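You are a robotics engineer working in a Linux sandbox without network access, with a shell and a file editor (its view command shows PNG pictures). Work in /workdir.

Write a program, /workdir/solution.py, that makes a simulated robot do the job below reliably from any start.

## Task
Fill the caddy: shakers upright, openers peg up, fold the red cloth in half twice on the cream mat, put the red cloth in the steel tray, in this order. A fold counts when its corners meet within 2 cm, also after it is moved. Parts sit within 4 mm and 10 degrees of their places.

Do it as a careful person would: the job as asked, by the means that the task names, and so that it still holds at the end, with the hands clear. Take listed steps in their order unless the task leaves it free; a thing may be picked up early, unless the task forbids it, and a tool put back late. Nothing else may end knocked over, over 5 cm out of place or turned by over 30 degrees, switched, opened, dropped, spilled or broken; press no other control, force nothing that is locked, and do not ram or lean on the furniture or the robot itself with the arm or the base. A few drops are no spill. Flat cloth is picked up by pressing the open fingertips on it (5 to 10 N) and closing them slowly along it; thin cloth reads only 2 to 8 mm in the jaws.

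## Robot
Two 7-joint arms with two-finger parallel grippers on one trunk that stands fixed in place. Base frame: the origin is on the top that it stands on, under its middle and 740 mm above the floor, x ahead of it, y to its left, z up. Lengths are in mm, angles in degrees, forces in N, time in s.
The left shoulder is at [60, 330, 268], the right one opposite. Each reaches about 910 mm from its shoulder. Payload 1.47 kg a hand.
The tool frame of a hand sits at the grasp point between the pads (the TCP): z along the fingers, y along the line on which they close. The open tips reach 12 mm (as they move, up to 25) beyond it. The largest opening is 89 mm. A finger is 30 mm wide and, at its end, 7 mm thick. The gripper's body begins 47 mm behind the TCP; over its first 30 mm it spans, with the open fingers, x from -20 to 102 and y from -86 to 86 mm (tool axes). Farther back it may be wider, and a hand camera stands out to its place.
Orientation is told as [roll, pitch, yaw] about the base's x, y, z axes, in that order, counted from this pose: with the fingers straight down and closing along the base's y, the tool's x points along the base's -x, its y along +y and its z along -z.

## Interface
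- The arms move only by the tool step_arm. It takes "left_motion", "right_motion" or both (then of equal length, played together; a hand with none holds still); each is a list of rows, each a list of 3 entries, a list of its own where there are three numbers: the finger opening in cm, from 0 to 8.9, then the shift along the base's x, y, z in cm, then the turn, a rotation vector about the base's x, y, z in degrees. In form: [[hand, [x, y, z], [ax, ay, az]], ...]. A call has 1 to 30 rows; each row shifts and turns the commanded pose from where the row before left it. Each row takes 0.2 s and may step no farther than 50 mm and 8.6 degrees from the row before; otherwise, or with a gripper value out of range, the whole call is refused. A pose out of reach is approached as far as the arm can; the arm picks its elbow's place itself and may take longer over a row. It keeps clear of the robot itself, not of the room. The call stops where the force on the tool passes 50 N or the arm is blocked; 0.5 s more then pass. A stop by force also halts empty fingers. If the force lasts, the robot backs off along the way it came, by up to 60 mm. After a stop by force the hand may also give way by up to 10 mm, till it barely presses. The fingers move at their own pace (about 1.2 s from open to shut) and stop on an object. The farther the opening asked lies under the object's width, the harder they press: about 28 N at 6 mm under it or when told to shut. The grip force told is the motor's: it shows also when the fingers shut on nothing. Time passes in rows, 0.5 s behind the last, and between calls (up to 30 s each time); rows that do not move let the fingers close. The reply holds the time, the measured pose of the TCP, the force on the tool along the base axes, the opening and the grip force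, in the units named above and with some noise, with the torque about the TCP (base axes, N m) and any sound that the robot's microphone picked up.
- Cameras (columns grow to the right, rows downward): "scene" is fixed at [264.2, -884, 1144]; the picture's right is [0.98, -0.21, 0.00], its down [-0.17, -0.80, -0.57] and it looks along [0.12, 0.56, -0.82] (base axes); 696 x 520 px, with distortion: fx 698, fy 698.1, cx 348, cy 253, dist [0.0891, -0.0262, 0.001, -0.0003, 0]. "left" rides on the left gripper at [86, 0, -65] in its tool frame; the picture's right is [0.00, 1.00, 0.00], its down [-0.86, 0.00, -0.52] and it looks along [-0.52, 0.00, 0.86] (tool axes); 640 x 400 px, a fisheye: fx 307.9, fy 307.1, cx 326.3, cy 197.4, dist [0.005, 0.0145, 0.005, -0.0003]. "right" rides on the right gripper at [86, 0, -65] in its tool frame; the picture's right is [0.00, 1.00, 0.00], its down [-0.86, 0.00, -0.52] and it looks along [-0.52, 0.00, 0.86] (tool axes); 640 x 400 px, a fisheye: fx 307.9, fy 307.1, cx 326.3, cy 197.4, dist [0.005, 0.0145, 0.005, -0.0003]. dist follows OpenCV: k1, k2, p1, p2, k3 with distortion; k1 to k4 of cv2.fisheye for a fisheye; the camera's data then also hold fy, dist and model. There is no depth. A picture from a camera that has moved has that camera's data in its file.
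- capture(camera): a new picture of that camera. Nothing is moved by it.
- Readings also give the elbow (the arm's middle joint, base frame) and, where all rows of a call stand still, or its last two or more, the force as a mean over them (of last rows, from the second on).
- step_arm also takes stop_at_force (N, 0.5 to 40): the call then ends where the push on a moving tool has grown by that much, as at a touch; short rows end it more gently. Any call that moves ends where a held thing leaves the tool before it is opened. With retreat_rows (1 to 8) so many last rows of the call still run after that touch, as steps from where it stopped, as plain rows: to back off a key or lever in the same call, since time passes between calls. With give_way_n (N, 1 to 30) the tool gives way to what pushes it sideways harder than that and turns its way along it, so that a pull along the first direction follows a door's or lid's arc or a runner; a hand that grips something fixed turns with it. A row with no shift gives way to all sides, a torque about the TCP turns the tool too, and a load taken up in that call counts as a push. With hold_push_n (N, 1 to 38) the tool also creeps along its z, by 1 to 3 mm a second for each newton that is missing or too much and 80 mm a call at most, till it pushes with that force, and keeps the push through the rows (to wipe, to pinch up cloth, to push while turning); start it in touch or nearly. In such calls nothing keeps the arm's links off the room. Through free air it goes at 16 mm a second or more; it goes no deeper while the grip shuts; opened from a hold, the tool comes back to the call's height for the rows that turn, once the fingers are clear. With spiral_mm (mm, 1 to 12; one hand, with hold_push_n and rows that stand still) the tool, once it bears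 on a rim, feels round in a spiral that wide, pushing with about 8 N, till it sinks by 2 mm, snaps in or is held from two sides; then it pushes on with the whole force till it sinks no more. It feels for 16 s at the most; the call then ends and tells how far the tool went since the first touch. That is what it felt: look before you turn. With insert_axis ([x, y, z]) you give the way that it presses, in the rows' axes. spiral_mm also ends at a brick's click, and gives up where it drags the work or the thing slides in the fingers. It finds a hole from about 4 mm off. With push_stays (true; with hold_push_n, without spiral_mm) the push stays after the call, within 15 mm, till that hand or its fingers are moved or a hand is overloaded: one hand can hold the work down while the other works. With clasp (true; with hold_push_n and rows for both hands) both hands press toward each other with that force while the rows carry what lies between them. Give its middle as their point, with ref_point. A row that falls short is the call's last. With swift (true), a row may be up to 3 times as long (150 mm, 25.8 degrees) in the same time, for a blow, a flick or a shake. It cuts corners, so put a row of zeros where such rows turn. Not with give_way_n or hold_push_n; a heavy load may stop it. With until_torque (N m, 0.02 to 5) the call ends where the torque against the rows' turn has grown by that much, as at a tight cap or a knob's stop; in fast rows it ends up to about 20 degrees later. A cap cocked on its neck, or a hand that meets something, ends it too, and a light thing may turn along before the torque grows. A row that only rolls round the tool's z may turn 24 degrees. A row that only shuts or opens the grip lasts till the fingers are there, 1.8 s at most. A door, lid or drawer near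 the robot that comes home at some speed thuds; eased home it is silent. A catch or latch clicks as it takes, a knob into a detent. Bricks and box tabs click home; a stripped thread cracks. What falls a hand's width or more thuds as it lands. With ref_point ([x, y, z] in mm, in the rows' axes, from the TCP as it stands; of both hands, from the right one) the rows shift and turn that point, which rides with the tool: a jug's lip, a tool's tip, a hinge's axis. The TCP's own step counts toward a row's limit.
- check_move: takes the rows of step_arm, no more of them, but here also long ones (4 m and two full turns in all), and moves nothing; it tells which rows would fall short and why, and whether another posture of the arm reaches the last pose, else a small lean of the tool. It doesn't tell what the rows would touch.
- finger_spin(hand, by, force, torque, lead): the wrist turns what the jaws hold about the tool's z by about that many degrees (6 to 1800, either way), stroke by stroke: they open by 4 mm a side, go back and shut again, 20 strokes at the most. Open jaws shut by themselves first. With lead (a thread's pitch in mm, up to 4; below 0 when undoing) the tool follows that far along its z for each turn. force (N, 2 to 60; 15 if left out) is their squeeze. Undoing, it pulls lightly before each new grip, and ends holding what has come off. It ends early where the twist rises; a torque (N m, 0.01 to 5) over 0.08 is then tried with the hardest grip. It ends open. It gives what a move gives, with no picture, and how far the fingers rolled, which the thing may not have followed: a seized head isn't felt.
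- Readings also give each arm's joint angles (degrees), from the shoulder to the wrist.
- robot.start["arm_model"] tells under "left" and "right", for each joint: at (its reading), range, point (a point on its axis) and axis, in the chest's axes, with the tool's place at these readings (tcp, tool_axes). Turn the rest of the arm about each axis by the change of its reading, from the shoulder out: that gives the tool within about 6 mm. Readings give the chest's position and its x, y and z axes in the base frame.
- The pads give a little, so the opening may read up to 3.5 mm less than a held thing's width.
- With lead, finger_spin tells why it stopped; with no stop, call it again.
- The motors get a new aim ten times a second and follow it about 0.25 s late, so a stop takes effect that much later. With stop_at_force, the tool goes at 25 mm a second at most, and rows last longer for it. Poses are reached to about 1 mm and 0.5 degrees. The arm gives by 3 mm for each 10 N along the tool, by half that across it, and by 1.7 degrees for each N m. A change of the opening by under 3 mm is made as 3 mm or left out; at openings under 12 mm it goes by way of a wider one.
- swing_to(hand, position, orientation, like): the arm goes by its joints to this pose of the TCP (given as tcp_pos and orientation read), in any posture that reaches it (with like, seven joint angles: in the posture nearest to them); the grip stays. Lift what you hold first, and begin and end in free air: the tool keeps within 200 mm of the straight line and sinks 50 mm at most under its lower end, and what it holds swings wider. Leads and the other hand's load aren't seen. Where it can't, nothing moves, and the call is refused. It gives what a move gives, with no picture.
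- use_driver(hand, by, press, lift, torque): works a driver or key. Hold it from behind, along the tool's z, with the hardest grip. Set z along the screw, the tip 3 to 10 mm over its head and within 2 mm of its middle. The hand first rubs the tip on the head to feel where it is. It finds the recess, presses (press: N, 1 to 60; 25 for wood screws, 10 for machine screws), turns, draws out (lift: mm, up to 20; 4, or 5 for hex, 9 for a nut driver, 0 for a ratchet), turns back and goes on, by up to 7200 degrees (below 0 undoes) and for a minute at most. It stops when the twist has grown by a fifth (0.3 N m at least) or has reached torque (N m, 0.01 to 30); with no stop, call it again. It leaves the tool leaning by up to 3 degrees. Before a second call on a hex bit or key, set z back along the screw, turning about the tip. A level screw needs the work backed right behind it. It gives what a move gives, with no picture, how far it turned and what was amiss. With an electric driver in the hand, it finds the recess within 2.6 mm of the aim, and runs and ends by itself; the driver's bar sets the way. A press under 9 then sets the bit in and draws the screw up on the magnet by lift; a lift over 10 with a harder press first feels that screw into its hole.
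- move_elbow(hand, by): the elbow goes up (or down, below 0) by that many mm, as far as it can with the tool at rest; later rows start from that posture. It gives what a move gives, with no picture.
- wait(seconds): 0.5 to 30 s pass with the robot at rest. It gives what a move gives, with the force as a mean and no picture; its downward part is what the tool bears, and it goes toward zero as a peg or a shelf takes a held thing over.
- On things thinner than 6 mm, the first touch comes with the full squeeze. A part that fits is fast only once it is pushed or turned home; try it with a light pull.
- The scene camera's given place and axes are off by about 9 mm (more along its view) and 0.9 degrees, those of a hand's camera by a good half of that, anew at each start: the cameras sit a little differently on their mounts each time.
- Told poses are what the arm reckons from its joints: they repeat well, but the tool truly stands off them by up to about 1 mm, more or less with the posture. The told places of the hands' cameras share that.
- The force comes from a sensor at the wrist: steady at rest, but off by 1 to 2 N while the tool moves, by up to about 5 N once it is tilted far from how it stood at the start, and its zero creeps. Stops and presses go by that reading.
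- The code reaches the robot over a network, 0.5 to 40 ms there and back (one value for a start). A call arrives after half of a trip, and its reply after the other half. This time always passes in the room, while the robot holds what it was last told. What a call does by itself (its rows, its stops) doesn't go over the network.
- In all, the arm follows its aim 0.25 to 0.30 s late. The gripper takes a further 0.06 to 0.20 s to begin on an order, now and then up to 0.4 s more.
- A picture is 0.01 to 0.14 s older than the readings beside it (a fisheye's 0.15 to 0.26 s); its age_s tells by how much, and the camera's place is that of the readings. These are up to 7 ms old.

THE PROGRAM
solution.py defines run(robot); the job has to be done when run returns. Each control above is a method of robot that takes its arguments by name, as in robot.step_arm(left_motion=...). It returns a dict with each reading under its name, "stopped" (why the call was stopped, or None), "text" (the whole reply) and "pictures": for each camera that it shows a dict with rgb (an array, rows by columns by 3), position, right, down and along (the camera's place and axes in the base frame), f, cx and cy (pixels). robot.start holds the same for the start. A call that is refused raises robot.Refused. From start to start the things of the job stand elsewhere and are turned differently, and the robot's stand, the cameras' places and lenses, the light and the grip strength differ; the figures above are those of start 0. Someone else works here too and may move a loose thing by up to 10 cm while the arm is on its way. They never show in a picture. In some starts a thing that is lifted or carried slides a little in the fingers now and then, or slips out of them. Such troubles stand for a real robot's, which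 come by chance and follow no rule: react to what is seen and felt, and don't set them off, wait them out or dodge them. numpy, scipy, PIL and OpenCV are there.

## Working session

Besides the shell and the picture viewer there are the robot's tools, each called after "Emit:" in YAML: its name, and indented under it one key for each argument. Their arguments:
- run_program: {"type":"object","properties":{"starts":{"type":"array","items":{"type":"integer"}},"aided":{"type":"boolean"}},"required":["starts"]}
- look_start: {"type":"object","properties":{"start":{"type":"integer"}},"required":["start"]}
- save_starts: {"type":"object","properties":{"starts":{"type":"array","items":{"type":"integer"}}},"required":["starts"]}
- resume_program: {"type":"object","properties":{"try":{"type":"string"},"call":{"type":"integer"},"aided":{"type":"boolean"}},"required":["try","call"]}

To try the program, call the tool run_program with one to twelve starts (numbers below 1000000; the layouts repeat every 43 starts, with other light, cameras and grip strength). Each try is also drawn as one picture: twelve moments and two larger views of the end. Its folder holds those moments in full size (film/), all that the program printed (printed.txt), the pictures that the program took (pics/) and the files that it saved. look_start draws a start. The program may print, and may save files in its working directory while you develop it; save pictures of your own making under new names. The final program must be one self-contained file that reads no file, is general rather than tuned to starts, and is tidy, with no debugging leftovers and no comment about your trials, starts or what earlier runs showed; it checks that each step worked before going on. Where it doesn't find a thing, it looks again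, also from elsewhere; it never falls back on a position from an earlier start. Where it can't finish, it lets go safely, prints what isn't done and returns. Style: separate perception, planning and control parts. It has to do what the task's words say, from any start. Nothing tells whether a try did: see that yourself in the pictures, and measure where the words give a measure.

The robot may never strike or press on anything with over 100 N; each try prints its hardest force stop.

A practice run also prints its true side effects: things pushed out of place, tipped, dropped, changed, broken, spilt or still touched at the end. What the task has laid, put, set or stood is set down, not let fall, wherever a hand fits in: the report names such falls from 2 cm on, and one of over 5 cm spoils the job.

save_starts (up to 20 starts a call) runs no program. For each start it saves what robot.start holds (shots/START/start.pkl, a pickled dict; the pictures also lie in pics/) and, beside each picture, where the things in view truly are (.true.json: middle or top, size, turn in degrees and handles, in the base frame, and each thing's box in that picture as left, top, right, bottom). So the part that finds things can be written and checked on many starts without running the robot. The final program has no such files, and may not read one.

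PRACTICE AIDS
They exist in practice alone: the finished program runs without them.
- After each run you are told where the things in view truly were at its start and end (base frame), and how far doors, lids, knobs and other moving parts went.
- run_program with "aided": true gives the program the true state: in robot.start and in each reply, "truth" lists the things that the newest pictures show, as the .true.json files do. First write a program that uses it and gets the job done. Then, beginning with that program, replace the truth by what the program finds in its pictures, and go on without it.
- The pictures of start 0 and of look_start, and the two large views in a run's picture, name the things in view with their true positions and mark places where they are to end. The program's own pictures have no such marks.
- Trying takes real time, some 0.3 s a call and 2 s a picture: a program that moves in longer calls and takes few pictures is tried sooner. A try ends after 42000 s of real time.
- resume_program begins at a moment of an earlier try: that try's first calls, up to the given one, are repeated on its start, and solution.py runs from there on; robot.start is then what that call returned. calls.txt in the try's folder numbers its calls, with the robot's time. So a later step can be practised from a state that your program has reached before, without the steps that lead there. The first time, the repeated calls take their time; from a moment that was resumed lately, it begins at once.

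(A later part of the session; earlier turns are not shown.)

Emit:
run_program:
  starts: [19,21,23,26,29,30,32,33,34,35,36,37]
  aided: true

```text
start 19: the program ran to its end; ended at 366 s after 178 calls; force stops 0; side effects: none; picture: runs/034_start19/film.png
truly, at the start (base frame, mm): stall caddy middle [470.0, -344.0, 16.0], turned 45.0 degrees; salt shaker middle [327.0, -472.0, 37.0], turned -8.0 degrees; peg opener middle [325.0, -336.0, 9.0], turned -59.0 degrees; mint shaker middle [176.0, -394.0, 37.0], turned -17.0 degrees; peg opener middle [419.0, -178.0, 9.0], turned -39.0 degrees; spice shaker middle [415.0, -280.0, 37.0], turned -105.0 degrees; red cloth middle [275.0, -45.0, 5.0], its own corners [[33.0, -81.0, 5.0], [234.0, -279.0, 6.0], [507.0, -10.0, 5.0], [305.0, 188.0, 5.0]], 100% lying open; cream mat top [282.0, -29.0, 4.0], turned -45.0 degrees; tray top [627.0, -90.0, 4.0], turned 45.0 degrees; steel tray middle [627.0, -90.0, 10.0], turned 45.0 degrees
truly, at the end (base frame, mm): stall caddy middle [468.0, -345.0, 16.0], turned 45.0 degrees; salt shaker middle [397.0, -417.0, 43.0], turned -4.0 degrees; peg opener middle [431.0, -381.0, 47.0], turned 68.0 degrees; mint shaker middle [465.0, -348.0, 43.0], turned 7.0 degrees; peg opener middle [498.0, -315.0, 47.0], turned 68.0 degrees; spice shaker middle [538.0, -277.0, 43.0], turned -111.0 degrees; red cloth middle [629.0, -107.0, 9.0], its own corners [[517.0, -144.0, 6.0], [517.0, -139.0, 15.0], [531.0, -144.0, 17.0], [524.0, -138.0, 5.0]], 28% lying open; cream mat top [282.0, -29.0, 4.0], turned -45.0 degrees; tray top [627.0, -90.0, 4.0], turned 45.0 degrees; steel tray middle [627.0, -90.0, 10.0], turned 45.0 degrees
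Done: the caddy is filled and the cloth lies folded in the tray.

start 21: the program ran to its end; ended at 674 s after 361 calls; force stops 1, the hardest at 64 N; side effects: none; picture: runs/034_start21/film.png
truly, at the start (base frame, mm): stall caddy middle [271.0, -387.0, 16.0], turned 0.0 degrees; salt shaker middle [49.0, -204.0, 37.0], turned -24.0 degrees; peg opener middle [198.0, -228.0, 9.0], turned -88.0 degrees; mint shaker middle [252.0, -312.0, 37.0], turned -89.0 degrees; peg opener middle [349.0, -221.0, 9.0], turned -87.0 degrees; spice shaker middle [335.0, -276.0, 37.0], turned -92.0 degrees; red cloth middle [396.0, -13.0, 5.0], its own corners [[199.0, 133.0, 5.0], [201.0, -150.0, 6.0], [584.0, -153.0, 5.0], [582.0, 130.0, 5.0]], 100% lying open; cream mat top [379.0, -20.0, 4.0], turned -90.0 degrees; tray top [581.0, -305.0, 4.0], turned 6.0 degrees; steel tray middle [581.0, -305.0, 10.0], turned 6.0 degrees
truly, at the end (base frame, mm): stall caddy middle [349.0, -406.0, 16.0], turned 5.0 degrees; salt shaker middle [250.0, -413.0, 43.0], turned 76.0 degrees; peg opener middle [300.0, -409.0, 47.0], turned -108.0 degrees; mint shaker middle [347.0, -405.0, 43.0], turned -73.0 degrees; peg opener middle [393.0, -400.0, 47.0], turned 27.0 degrees; spice shaker middle [448.0, -397.0, 43.0], turned -26.0 degrees; red cloth middle [588.0, -317.0, 8.0], its own corners [[484.0, -262.0, 7.0], [485.0, -262.0, 15.0], [496.0, -269.0, 18.0], [491.0, -267.0, 5.0]], 27% lying open; cream mat top [379.0, -20.0, 4.0], turned -90.0 degrees; tray top [606.0, -293.0, 4.0], turned 5.0 degrees; steel tray middle [606.0, -293.0, 10.0], turned 5.0 degrees
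Looking again, because a move was stopped: stopped in row 6 (right hand): the held thing left the tool; the commanded pose is now the measured one.
Looking again, because a move was stopped: stopped in row 5 (right hand): the held thing left the tool; the commanded pose is now the measured one.
  rim 4 0 0 [-0.2 -0.1 37.1]
  rim 4 2 0 [ 0.  -2.7 37.3]
  rim 4 -2 0 [-0.2  2.1 37.1]
  rim 4 4 0 [ 0.5 -4.1 37.3]
  rim 4 -4 0 [ 0.   3.4 36.9]
  rim 4 0 1.6 [ 1.8  0.  37.1]
  rim 4 0 -1.6 [-1.4 -0.4

start 23: the program ran to its end; ended at 477 s after 232 calls; force stops 0; side effects: none; picture: runs/034_start23/film.png
truly, at the start (base frame, mm): stall caddy middle [326.0, -426.0, 16.0], turned -125.0 degrees; salt shaker middle [386.0, -224.0, 37.0], turned -179.0 degrees; peg opener middle [308.0, -266.0, 9.0], turned -45.0 degrees; mint shaker middle [516.0, -197.0, 37.0], turned 107.0 degrees; peg opener middle [392.0, -137.0, 9.0], turned -42.0 degrees; spice shaker middle [440.0, -181.0, 37.0], turned -36.0 degrees; red cloth middle [301.0, 47.0, 5.0], its own corners [[59.0, 8.0, 5.0], [263.0, -188.0, 6.0], [532.0, 84.0, 5.0], [329.0, 280.0, 5.0]], 100% lying open; cream mat top [282.0, 42.0, 4.0], turned -45.0 degrees; tray top [620.0, -51.0, 4.0], turned 45.0 degrees; steel tray middle [620.0, -51.0, 10.0], turned 45.0 degrees
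truly, at the end (base frame, mm): stall caddy middle [325.0, -426.0, 16.0], turned -125.0 degrees; salt shaker middle [384.0, -344.0, 43.0], turned 173.0 degrees; peg opener middle [299.0, -461.0, 47.0], turned 78.0 degrees; mint shaker middle [326.0, -422.0, 43.0], turned 83.0 degrees; peg opener middle [354.0, -384.0, 47.0], turned -13.0 degrees; spice shaker middle [269.0, -505.0, 43.0], turned -91.0 degrees; red cloth middle [623.0, -67.0, 9.0], its own corners [[511.0, -102.0, 6.0], [510.0, -95.0, 16.0], [523.0, -97.0, 18.0], [519.0, -98.0, 5.0]], 27% lying open; cream mat top [282.0, 42.0, 4.0], turned -45.0 degrees; tray top [620.0, -51.0, 4.0], turned 45.0 degrees; steel tray middle [620.0, -51.0, 10.0], turned 45.0 degrees
Looking again, because a move was stopped: stopped in row 5 (right hand): the held thing left the tool; the commanded pose is now the measured one.
Looking again, because a move was stopped: stopped in row 7 (right hand): the held thing left the tool; the commanded pose is now the measured one.
Done: the caddy is filled and the cloth lies folded in the tray.

start 26: the program ran to its end; ended at 371 s after 183 calls; force stops 0; side effects: none; picture: runs/034_start26/film.png
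truly, at the start (base frame, mm): stall caddy middle [455.0, -292.0, 16.0], turned 49.0 degrees; salt shaker middle [165.0, -246.0, 37.0], turned -98.0 degrees; peg opener middle [312.0, -242.0, 9.0], turned -23.0 degrees; mint shaker middle [181.0, -334.0, 37.0], turned 45.0 degrees; peg opener middle [396.0, -124.0, 9.0], turned -45.0 degrees; spice shaker middle [449.0, -170.0, 37.0], turned -74.0 degrees; red cloth middle [297.0, 42.0, 5.0], its own corners [[55.0, 6.0, 5.0], [256.0, -192.0, 6.0], [529.0, 77.0, 5.0], [328.0, 275.0, 5.0]], 100% lying open; cream mat top [282.0, 42.0, 4.0], turned -45.0 degrees; tray top [638.0, -22.0, 4.0], turned 41.0 degrees; steel tray middle [638.0, -22.0, 10.0], turned 41.0 degrees
truly, at the end (base frame, mm): stall caddy middle [455.0, -292.0, 16.0], turned 49.0 degrees; salt shaker middle [390.0, -369.0, 43.0], turned -127.0 degrees; peg opener middle [422.0, -331.0, 47.0], turned 71.0 degrees; mint shaker middle [453.0, -295.0, 43.0], turned 45.0 degrees; peg opener middle [483.0, -260.0, 47.0], turned 72.0 degrees; spice shaker middle [519.0, -218.0, 43.0], turned -74.0 degrees; red cloth middle [643.0, -38.0, 9.0], its own corners [[529.0, -70.0, 6.0], [530.0, -68.0, 10.0], [542.0, -72.0, 18.0], [539.0, -66.0, 5.0]], 27% lying open; cream mat top [282.0, 42.0, 4.0], turned -45.0 degrees; tray top [638.0, -22.0, 4.0], turned 41.0 degrees; steel tray middle [638.0, -22.0, 10.0], turned 41.0 degrees
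Done: the caddy is filled and the cloth lies folded in the tray.

start 29: the program ran to its end; ended at 422 s after 213 calls; force stops 0; side effects: none; picture: runs/034_start29/film.png
truly, at the start (base frame, mm): stall caddy middle [307.0, -428.0, 16.0], turned 179.0 degrees; salt shaker middle [186.0, -348.0, 37.0], turned 63.0 degrees; peg opener middle [239.0, -272.0, 9.0], turned -101.0 degrees; mint shaker middle [325.0, -332.0, 37.0], turned 68.0 degrees; peg opener middle [370.0, -273.0, 9.0], turned -92.0 degrees; spice shaker middle [402.0, -336.0, 37.0], turned 138.0 degrees; red cloth middle [444.0, -81.0, 5.0], its own corners [[250.0, 68.0, 5.0], [247.0, -214.0, 6.0], [630.0, -224.0, 5.0], [633.0, 58.0, 5.0]], 100% lying open; cream mat top [429.0, -70.0, 4.0], turned -90.0 degrees; tray top [610.0, -357.0, 4.0], turned 5.0 degrees
truly, at the end (base frame, mm): stall caddy middle [306.0, -429.0, 16.0], turned 179.0 degrees; salt shaker middle [406.0, -432.0, 43.0], turned 23.0 degrees; peg opener middle [358.0, -429.0, 47.0], turned 22.0 degrees; mint shaker middle [309.0, -430.0, 43.0], turned 47.0 degrees; peg opener middle [263.0, -427.0, 47.0], turned 22.0 degrees; spice shaker middle [207.0, -428.0, 43.0], turned 108.0 degrees; red cloth middle [604.0, -372.0, 8.0], its own corners [[491.0, -333.0, 7.0], [493.0, -336.0, 15.0], [504.0, -343.0, 18.0], [503.0, -335.0, 5.0]], 27% lying open; cream mat top [429.0, -70.0, 4.0], turned -90.0 degrees; tray top [610.0, -357.0, 4.0], turned 5.0 degrees; steel tray middle [610.0, -357.0, 10.0], turned 5.0 degrees
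Looking again, because the caddy is not where it was.
Done: the caddy is filled and the cloth lies folded in the tray.

start 30: the program ran to its end; ended at 391 s after 194 calls; force stops 0; side effects: none; picture: runs/034_start30/film.png
truly, at the start (base frame, mm): stall caddy middle [347.0, -318.0, 16.0], turned 1.0 degrees; salt shaker middle [154.0, -177.0, 37.0], turned 41.0 degrees; peg opener middle [273.0, -243.0, 9.0], turned -86.0 degrees; mint shaker middle [180.0, -328.0, 37.0], turned -4.0 degrees; peg opener middle [345.0, -197.0, 9.0], turned -91.0 degrees; spice shaker middle [444.0, -235.0, 37.0], turned -106.0 degrees; red cloth middle [417.0, 32.0, 5.0], its own corners [[223.0, 182.0, 5.0], [219.0, -100.0, 6.0], [602.0, -112.0, 5.0], [606.0, 171.0, 5.0]], 100% lying open; cream mat top [429.0, 30.0, 4.0], turned -90.0 degrees; tray top [629.0, -267.0, 4.0], turned -1.0 degrees; steel tray middle [629.0, -267.0, 10.0], turned -1.0 degrees
truly, at the end (base frame, mm): stall caddy middle [347.0, -317.0, 16.0], turned 1.0 degrees; salt shaker middle [245.0, -319.0, 43.0], turned -8.0 degrees; peg opener middle [297.0, -318.0, 47.0], turned -157.0 degrees; mint shaker middle [343.0, -316.0, 43.0], turned -5.0 degrees; peg opener middle [389.0, -318.0, 47.0], turned -157.0 degrees; spice shaker middle [446.0, -316.0, 43.0], turned -107.0 degrees; red cloth middle [616.0, -281.0, 8.0], its own corners [[513.0, -223.0, 7.0], [514.0, -223.0, 11.0], [524.0, -232.0, 18.0], [520.0, -230.0, 5.0]], 27% lying open; cream mat top [429.0, 30.0, 4.0], turned -90.0 degrees; tray top [629.0, -267.0, 4.0], turned -1.0 degrees; steel tray middle [629.0, -267.0, 10.0], turned -1.0 degrees
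Looking again, because the opener has moved.
Done: the caddy is filled and the cloth lies folded in the tray.

start 32: the program ran to its end; ended at 361 s after 182 calls; force stops 0; side effects: none; picture: runs/034_start32/film.png
truly, at the start (base frame, mm): stall caddy middle [339.0, -337.0, 16.0], turned -2.0 degrees; salt shaker middle [76.0, -196.0, 37.0], turned 177.0 degrees; peg opener middle [242.0, -204.0, 9.0], turned -100.0 degrees; mint shaker middle [328.0, -227.0, 37.0], turned 170.0 degrees; peg opener middle [426.0, -171.0, 9.0], turned -81.0 degrees; spice shaker middle [422.0, -253.0, 37.0], turned -102.0 degrees; red cloth middle [431.0, 23.0, 5.0], its own corners [[235.0, 169.0, 5.0], [236.0, -113.0, 6.0], [619.0, -117.0, 5.0], [618.0, 165.0, 5.0]], 100% lying open; cream mat top [429.0, 30.0, 4.0], turned -90.0 degrees; tray top [641.0, -258.0, 4.0], turned 3.0 degrees; steel tray middle [641.0, -258.0, 10.0], turned 3.0 degrees
truly, at the end (base frame, mm): stall caddy middle [338.0, -335.0, 16.0], turned -2.0 degrees; salt shaker middle [237.0, -332.0, 43.0], turned 107.0 degrees; peg opener middle [287.0, -334.0, 47.0], turned -160.0 degrees; mint shaker middle [335.0, -334.0, 43.0], turned 146.0 degrees; peg opener middle [381.0, -335.0, 47.0], turned 20.0 degrees; spice shaker middle [436.0, -338.0, 43.0], turned -105.0 degrees; red cloth middle [635.0, -273.0, 8.0], its own corners [[525.0, -231.0, 7.0], [525.0, -231.0, 14.0], [532.0, -239.0, 17.0], [533.0, -234.0, 5.0]], 27% lying open; cream mat top [429.0, 30.0, 4.0], turned -90.0 degrees; tray top [641.0, -258.0, 4.0], turned 3.0 degrees; steel tray middle [641.0, -258.0, 10.0], turned 3.0 degrees
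Done: the caddy is filled and the cloth lies folded in the tray.

start 33: the program ran to its end; ended at 401 s after 202 calls; force stops 0; side effects: none; picture: runs/034_start33/film.png
truly, at the start (base frame, mm): stall caddy middle [290.0, -341.0, 16.0], turned 3.0 degrees; salt shaker middle [191.0, -239.0, 37.0], turned -166.0 degrees; peg opener middle [236.0, -174.0, 9.0], turned -107.0 degrees; mint shaker middle [323.0, -223.0, 37.0], turned -116.0 degrees; peg opener middle [367.0, -170.0, 9.0], turned -95.0 degrees; spice shaker middle [412.0, -252.0, 37.0], turned 20.0 degrees; red cloth middle [430.0, 30.0, 5.0], its own corners [[235.0, 179.0, 5.0], [233.0, -104.0, 6.0], [616.0, -113.0, 5.0], [619.0, 170.0, 5.0]], 100% lying open; cream mat top [429.0, 30.0, 4.0], turned -90.0 degrees; tray top [630.0, -265.0, 4.0], turned 4.0 degrees; steel tray middle [630.0, -265.0, 10.0], turned 4.0 degrees
truly, at the end (base frame, mm): stall caddy middle [290.0, -341.0, 16.0], turned 4.0 degrees; salt shaker middle [189.0, -348.0, 43.0], turned 146.0 degrees; peg opener middle [333.0, -337.0, 47.0], turned -155.0 degrees; mint shaker middle [288.0, -340.0, 43.0], turned -137.0 degrees; peg opener middle [239.0, -346.0, 47.0], turned -154.0 degrees; spice shaker middle [387.0, -335.0, 43.0], turned 14.0 degrees; red cloth middle [621.0, -278.0, 9.0], its own corners [[514.0, -228.0, 7.0], [521.0, -219.0, 7.0], [530.0, -231.0, 19.0], [521.0, -234.0, 5.0]], 28% lying open; cream mat top [429.0, 30.0, 4.0], turned -90.0 degrees; tray top [630.0, -265.0, 4.0], turned 4.0 degrees; steel tray middle [630.0, -265.0, 10.0], turned 4.0 degrees
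Looking again, because there is no clear way for the opener.
Done: the caddy is filled and the cloth lies folded in the tray.

start 34: the program ran to its end; ended at 375 s after 181 calls; force stops 0; side effects: none; picture: runs/034_start34/film.png
truly, at the start (base frame, mm): stall caddy middle [398.0, -430.0, 16.0], turned -122.0 degrees; salt shaker middle [347.0, -341.0, 37.0], turned -36.0 degrees; peg opener middle [312.0, -287.0, 9.0], turned -41.0 degrees; mint shaker middle [232.0, -403.0, 37.0], turned 137.0 degrees; peg opener middle [418.0, -184.0, 9.0], turned -45.0 degrees; spice shaker middle [401.0, -279.0, 37.0], turned -34.0 degrees; red cloth middle [285.0, -38.0, 5.0], its own corners [[41.0, -63.0, 5.0], [234.0, -270.0, 6.0], [518.0, -13.0, 5.0], [326.0, 194.0, 5.0]], 100% lying open; cream mat top [282.0, -29.0, 4.0], turned -45.0 degrees; tray top [642.0, -95.0, 4.0], turned 48.0 degrees; steel tray middle [642.0, -95.0, 10.0], turned 48.0 degrees
truly, at the end (base frame, mm): stall caddy middle [397.0, -430.0, 16.0], turned -122.0 degrees; salt shaker middle [449.0, -346.0, 43.0], turned -37.0 degrees; peg opener middle [422.0, -387.0, 47.0], turned 81.0 degrees; mint shaker middle [397.0, -428.0, 43.0], turned 136.0 degrees; peg opener middle [371.0, -468.0, 47.0], turned 81.0 degrees; spice shaker middle [344.0, -514.0, 43.0], turned -36.0 degrees; red cloth middle [647.0, -111.0, 9.0], its own corners [[537.0, -151.0, 7.0], [536.0, -147.0, 15.0], [551.0, -151.0, 19.0], [545.0, -148.0, 5.0]], 27% lying open; cream mat top [282.0, -29.0, 4.0], turned -45.0 degrees; tray top [642.0, -95.0, 4.0], turned 48.0 degrees; steel tray middle [642.0, -95.0, 10.0], turned 48.0 degrees
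Done: the caddy is filled and the cloth lies folded in the tray.

start 35: the program ran to its end; ended at 354 s after 184 calls; force stops 0; side effects: none; picture: runs/034_start35/film.png
truly, at the start (base frame, mm): stall caddy middle [288.0, -335.0, 16.0], turned -4.0 degrees; salt shaker middle [203.0, -244.0, 37.0], turned 178.0 degrees; peg opener middle [209.0, -194.0, 9.0], turned -89.0 degrees; mint shaker middle [135.0, -206.0, 37.0], turned 175.0 degrees; peg opener middle [324.0, -166.0, 9.0], turned -88.0 degrees; spice shaker middle [328.0, -222.0, 37.0], turned -91.0 degrees; red cloth middle [366.0, 32.0, 5.0], its own corners [[171.0, 180.0, 5.0], [169.0, -102.0, 6.0], [552.0, -110.0, 5.0], [554.0, 172.0, 5.0]], 100% lying open; cream mat top [379.0, 30.0, 4.0], turned -90.0 degrees; tray top [579.0, -257.0, 4.0], turned 0.0 degrees; steel tray middle [579.0, -257.0, 10.0], turned 0.0 degrees
truly, at the end (base frame, mm): stall caddy middle [288.0, -335.0, 16.0], turned -4.0 degrees; salt shaker middle [188.0, -329.0, 43.0], turned 132.0 degrees; peg opener middle [236.0, -331.0, 47.0], turned 19.0 degrees; mint shaker middle [286.0, -335.0, 43.0], turned 121.0 degrees; peg opener middle [330.0, -337.0, 47.0], turned 19.0 degrees; spice shaker middle [385.0, -341.0, 43.0], turned -106.0 degrees; red cloth middle [574.0, -275.0, 8.0], its own corners [[469.0, -223.0, 6.0], [469.0, -226.0, 14.0], [474.0, -235.0, 17.0], [477.0, -226.0, 5.0]], 27% lying open; cream mat top [379.0, 30.0, 4.0], turned -90.0 degrees; tray top [579.0, -257.0, 4.0], turned 0.0 degrees; steel tray middle [579.0, -257.0, 10.0], turned 0.0 degrees
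Done: the caddy is filled and the cloth lies folded in the tray.

start 36: the program ran to its end; ended at 381 s after 195 calls; force stops 0; side effects: none; picture: runs/034_start36/film.png
truly, at the start (base frame, mm): stall caddy middle [524.0, -341.0, 16.0], turned 45.0 degrees; salt shaker middle [436.0, -308.0, 37.0], turned 37.0 degrees; peg opener middle [375.0, -292.0, 9.0], turned -53.0 degrees; mint shaker middle [351.0, -391.0, 37.0], turned -15.0 degrees; peg opener middle [475.0, -235.0, 9.0], turned -48.0 degrees; spice shaker middle [558.0, -187.0, 37.0], turned -48.0 degrees; red cloth middle [347.0, -38.0, 5.0], its own corners [[103.0, -61.0, 5.0], [294.0, -269.0, 6.0], [580.0, -15.0, 5.0], [390.0, 193.0, 5.0]], 100% lying open; cream mat top [353.0, -29.0, 4.0], turned -45.0 degrees; tray top [707.0, -84.0, 4.0], turned 44.0 degrees
truly, at the end (base frame, mm): stall caddy middle [524.0, -341.0, 16.0], turned 45.0 degrees; salt shaker middle [454.0, -413.0, 43.0], turned 32.0 degrees; peg opener middle [555.0, -310.0, 47.0], turned 69.0 degrees; mint shaker middle [523.0, -343.0, 43.0], turned -11.0 degrees; peg opener middle [488.0, -376.0, 47.0], turned 68.0 degrees; spice shaker middle [593.0, -271.0, 43.0], turned -51.0 degrees; red cloth middle [716.0, -97.0, 9.0], its own corners [[605.0, -135.0, 7.0], [605.0, -134.0, 14.0], [617.0, -134.0, 17.0], [614.0, -132.0, 5.0]], 27% lying open; cream mat top [353.0, -29.0, 4.0], turned -45.0 degrees; tray top [707.0, -84.0, 4.0], turned 44.0 degrees; steel tray middle [707.0, -84.0, 10.0], turned 44.0 degrees
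Looking again, because the right hand fell short of its goal.
Done: the caddy is filled and the cloth lies folded in the tray.

start 37: the program ran to its end; ended at 928 s after 506 calls; force stops 0; side effects: none; picture: runs/034_start37/film.png
truly, at the start (base frame, mm): stall caddy middle [310.0, -337.0, 16.0], turned 0.0 degrees; salt shaker middle [273.0, -241.0, 37.0], turned 83.0 degrees; peg opener middle [234.0, -180.0, 9.0], turned -99.0 degrees; mint shaker middle [353.0, -231.0, 37.0], turned 21.0 degrees; peg opener middle [367.0, -173.0, 9.0], turned -97.0 degrees; spice shaker middle [445.0, -250.0, 37.0], turned -160.0 degrees; red cloth middle [416.0, 29.0, 5.0], its own corners [[217.0, 172.0, 5.0], [223.0, -110.0, 6.0], [606.0, -108.0, 5.0], [600.0, 174.0, 5.0]], 100% lying open; cream mat top [429.0, 30.0, 4.0], turned -90.0 degrees; tray top [629.0, -257.0, 4.0], turned 0.0 degrees; steel tray middle [629.0, -257.0, 10.0], turned 0.0 degrees
truly, at the end (base frame, mm): stall caddy middle [307.0, -357.0, 16.0], turned -8.0 degrees; salt shaker middle [207.0, -344.0, 43.0], turned 35.0 degrees; peg opener middle [350.0, -364.0, 47.0], turned -136.0 degrees; mint shaker middle [251.0, -223.0, 15.0], turned -46.0 degrees; peg opener middle [256.0, -350.0, 47.0], turned 65.0 degrees; spice shaker middle [404.0, -370.0, 43.0], turned -167.0 degrees; red cloth middle [622.0, -273.0, 9.0], its own corners [[514.0, -226.0, 7.0], [514.0, -228.0, 15.0], [524.0, -235.0, 16.0], [522.0, -231.0, 5.0]], 27% lying open; cream mat top [429.0, 30.0, 4.0], turned -90.0 degrees; tray top [629.0, -257.0, 4.0], turned 0.0 degrees; steel tray middle [629.0, -257.0, 10.0], turned 0.0 degrees
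Looking again, because a move was stopped: stopped in row 6 (right hand): the held thing left the tool; the commanded pose is now the measured one.
Looking again, because the caddy is not where it was.
Looking again, because there is no clear way for the mint shaker.
Looking again, because there is no clear way for the mint shaker.
Looking again, because the right hand fell short of its goal.
Looking again, because the mint shaker has moved.
Looking again, because there is no clear way for the m
```

```bash
cd /workdir; ls; wc -l src/*; cat runs/034_start37/printed.txt | cut -c1-220 | head -150
```

```text
dev
exp
pics
runs
shots
solution.py
src
start0
tools
view
    19 src/00_head.py
    72 src/02_geometry.py
   112 src/05_things.py
   180 src/20_camera.py
   366 src/25_find.py
   236 src/30_arm.py
   208 src/35_plan.py
   278 src/37_fold.py
   136 src/40_rig.py
   140 src/50_scout.py
   189 src/60_caddy.py
   171 src/70_cloth.py
    27 src/90_run.py
  2134 total
Looking again, because a move was stopped: stopped in row 6 (right hand): the held thing left the tool; the commanded pose is now the measured one.
Looking again, because the caddy is not where it was.
Looking again, because there is no clear way for the mint shaker.
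Looking again, because there is no clear way for the mint shaker.
Looking again, because the right hand fell short of its goal.
Looking again, because the mint shaker has moved.
Looking again, because there is no clear way for the m
```

```bash
cd /workdir; cat src/60_caddy.py
```

```text
# ---------------------------------------------------------------- control: filling the caddy

RIGHT = ("right",)
DEPTH = CADDY_TOP - CADDY_FLOOR
# Where the hole is felt for, along and across the hand: a part may have slid in the fingers.
PROBES = ((0, 0), (2, 0), (-2, 0), (4, 0), (-4, 0), (0, 1.6), (0, -1.6), (6, 0), (-6, 0))


class CaddyFiller:
    """Puts the shakers and then the openers into their holes with the right hand."""

    def __init__(self, rig, scout):
        self.rig, self.scout, self.room, self.arm = rig, scout, scout.room, rig.arms["right"]
        self.load = None        # the held part, in the tool frame
        self.missed = None      # the part that last seemed gone at the look just before the grip

    def fill(self, pictures):
        """Fills the caddy, going by the pictures until something turns out to be elsewhere."""
        for attempt in range(14):
            try:
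                if attempt:
                    self.rig.rise("right", HOVER)
                    self.scout.find_parts_anew()
                else:
                    self.scout.find_parts(pictures)
                while len(self.room.filled) < len(HOLES):
                    self.move_part()
                self.scout.check_caddy()
                if len(self.room.filled) == len(HOLES):
                    return
                print("A part is not in its hole: looking for it.")
            except Failure as failure:
                print(f"Looking again, because {failure}.")
        raise Failure("not every part got into its hole")

    def move_part(self):
        hole, part, goal, transfer = self.approach()
        self.take(part, transfer.grip)
        try:
            if goal.in_caddy:
                self.insert(hole, transfer.seat)
                self.room.filled |= {hole}
            else:
                self.set_down(transfer.seat.carrying(self.load.foot, goal.foot))
                self.room.loose += (goal,)
        except Failure:
            if self.holds():
                self.put_back(transfer.grip)
            raise
        finally:
            self.release()

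    def choose(self):
        """The next hole, its part, where that goes now and how. Shakers come before openers."""
        goals = {hole: seated(self.room.caddy, hole) for hole in range(len(HOLES)) if hole not in self.room.filled}
        holes = sorted(goals, key=lambda hole: np.linalg.norm(goals[hole].foot - self.arm.shoulder))
        for openers in (False, True):
            jobs = [(hole, part) for hole in holes for part in self.room.loose
                    if part.kind is goals[hole].kind and (part.kind is OPENER) == openers]
            for hole, part in jobs:
                if (transfer := plan_transfer(self.arm, self.room, part, goals[hole])) is not None:
                    return hole, part, goals[hole], transfer
            for hole, part in jobs:
                if (shunt := plan_shunt(self.arm, self.room, part, goals[hole])) is not None:
                    return hole, part, *shunt
        raise Failure(f"the hand cannot get at the {goals[holes[0]].kind.name}")

    def approach(self):
        """Brings the open hand over the next part and measures it from there."""
        for _ in range(4):
            hole, part, goal, transfer = self.choose()
            self.rig.travel("right", self.room, transfer.grip.at_height(HOVER), transfer.joints, transfer.opening)
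            seen = self.measure(part)
            print("  seen", part.kind.name, part.foot.round(1), seen and (seen.foot.round(1), round(float(bearing(seen.axis) - bearing(part.axis)), 1)))
            if seen is None:
                break
            self.room.loose = (*self.room.without(part).loose, seen)
            turn = wrap(bearing(seen.axis) - bearing(part.axis))
            if np.linalg.norm(seen.middle - part.middle) < 8 and abs(turn) < 12:
                grip = replace(transfer.grip, yaw=transfer.grip.yaw + turn).carrying(transfer.grip.to_tool(part.foot), seen.foot)
                return hole, seen, goal, replace(transfer, grip=grip)
        raise Failure(f"the {part.kind.name} is not where it was")

    def measure(self, part):
        """Measures a part from here and, if a glare spoils that, from beside here."""
        hover = self.rig.pose("right")
        asides = [hover.moved(heading(hover.yaw + turn) * 60) for turn in (90, -90, 0, 180)]
        pictures = [self.scout.look()]
        seen = measure_part(pictures, part)
        for pose in [pose for pose in asides if passable(self.arm, self.room, self.rig.joints("right"), straight(
                hover, pose), self.rig.opening["right"], 10.0) is not None][:2]:
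            if seen is None:
                self.rig.move({"right": [pose]}, still=1)
                pictures.append(self.scout.look())
                seen = measure_part(pictures, part)
        return seen

    def holds(self):
        return self.load is not None and -4.5 < self.rig.width("right") - 2 * self.load.kind.radius < 2.5

    def take(self, part, grip):
        rig = self.rig
        rig.move({"right": [grip.at_height(HOVER), grip.moved(UP * (45 if part.upright else 25))]}, still=1)
        seen, score = fit_part([self.scout.look()], part, (4.0, 2.0))
        print("  again", round(score, 2), (seen.middle - part.middle).round(1))
        found_again = self.missed is not None and np.linalg.norm(self.missed.middle - part.middle) < 4
        if not found_again and (score < 0.25 or np.linalg.norm(seen.middle - part.middle) > 9):
            self.missed = part
            raise Failure(f"the {part.kind.name} has moved")
        if rig.feel("right", [grip, grip], 9.0):
            raise Failure(f"the fingers met something on the way to the {part.kind.name}")
        rig.grip(RIGHT, 2 * part.kind.radius - 8)
        self.load = part.held_in(rig.pose("right"))
        if not self.holds():
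            self.release()
            raise Failure(f"the {part.kind.name} is not between the fingers")
        self.room.loose = self.room.without(part).loose

    def carry(self, plan_way, seat):
        room = replace(self.room, allowance=1.5)
        way = plan_way(self.arm, room, self.load, self.rig.pose("right"), self.rig.joints("right"), seat)
        if way is None:
            raise Failure(f"there is no clear way for the {self.load.kind.name}")
        self.rig.move({"right": way}, still=2)
        if not self.holds():
            raise Failure(f"the {self.load.kind.name} slipped out of the fingers")

    def sight(self, hole, seat):
        """Carries the part to where its hole is in view, and tells the seat as measured from there."""
        room = self.room
        for _ in range(3):
            seat = seat.carrying(self.load.foot, seated(room.caddy, hole).foot)
            self.carry(plan_sighting, seat)
            pictures, held = [self.scout.look()], [self.load.carried_by(self.rig.pose("right"))]
            caddy, share = fit_caddy(pictures, room.caddy, room.filled, held)
            print("  caddy", caddy.middle.round(1), round(caddy.angle, 1), "share", round(share, 2), "shift", (seated(caddy, hole).foot - seated(room.caddy, hole).foot).round(1))
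            if share > 0.55 or (share > 0.33 and np.linalg.norm(caddy.middle - room.caddy.middle) < 3.5):
                room.caddy = caddy
                return seat.carrying(self.load.foot, seated(caddy, hole).foot)
            if (caddy := find_caddy(pictures, room.filled, held)) is None:
                break
            seat, room.caddy = replace(seat, yaw=seat.yaw + wrap(caddy.angle - room.caddy.angle)), caddy
        raise Failure("the caddy is not where it was")

    def insert(self, hole, seat):
        """Lowers the held part to the floor of its hole, and tries beside there if it meets the rim."""
        rig = self.rig
        seat = self.sight(hole, seat)
        self.carry(plan_lowering, seat)
        for along, across in PROBES:
            aim = seat.moved(heading(seat.yaw) * along + heading(seat.yaw + 90) * across)
            rig.move({"right": [aim.at_height(rig.pose("right").point[2])]})
            if self.sinks(aim) or self.sinks(aim):
                print("  inserted", hole, (rig.pose("right").point - seat.point).round(1))
                return
            print("  rim", hole, along, across, (rig.pose("right").point - seat.point).round(1))
            rig.move({"right": [rig.pose("right").moved(UP * 6)]})
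        raise Failure(f"the {self.load.kind.name} does not go into its hole")

    def sinks(self, seat):
        """Lowers the held part until it meets something; tells whether that is the floor of its hole."""
        heights = [*np.arange(DEPTH + 8, DEPTH - 5, -1.7), *np.arange(DEPTH - 8, 3, -4.0), *np.arange(3, -6, -2.0)]
        now = self.rig.pose("right").point[2] - seat.point[2]
        self.rig.feel("right", [seat.moved(UP * height) for height in heights if height < now], 4.0)
        if not self.holds():
            raise Failure(f"the {self.load.kind.name} slipped out of the fingers")
        return self.rig.pose("right").point[2] < seat.point[2] + DEPTH / 2

    def set_down(self, seat):
        self.carry(plan_lowering, seat)
        self.rig.feel("right", [seat.moved(UP * 10), seat.moved(-UP * 3)], 4.0, step=3.0)

    def put_back(self, grip):
        """Sets the held part down where it was, or else right under the hand."""
        try:
            self.set_down(grip)
        except Failure:
            self.rig.feel("right", [self.rig.pose("right").at_height(20.0)], 4.0)

    def release(self):
        """Lets go and draws the fingers back and up."""
        width, self.load = 2 * self.load.kind.radius, None
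        pose = self.rig.pose("right").moved(UP * 1.0)
        self.rig.move({"right": [pose]})
        self.rig.grip(RIGHT, max(width, self.rig.width("right")) + 9)
        self.rig.move({"right": [pose.moved(-pose.axes[:, 2] * 25)]}, step=25.0)
        self.rig.rise("right", HOVER)
```

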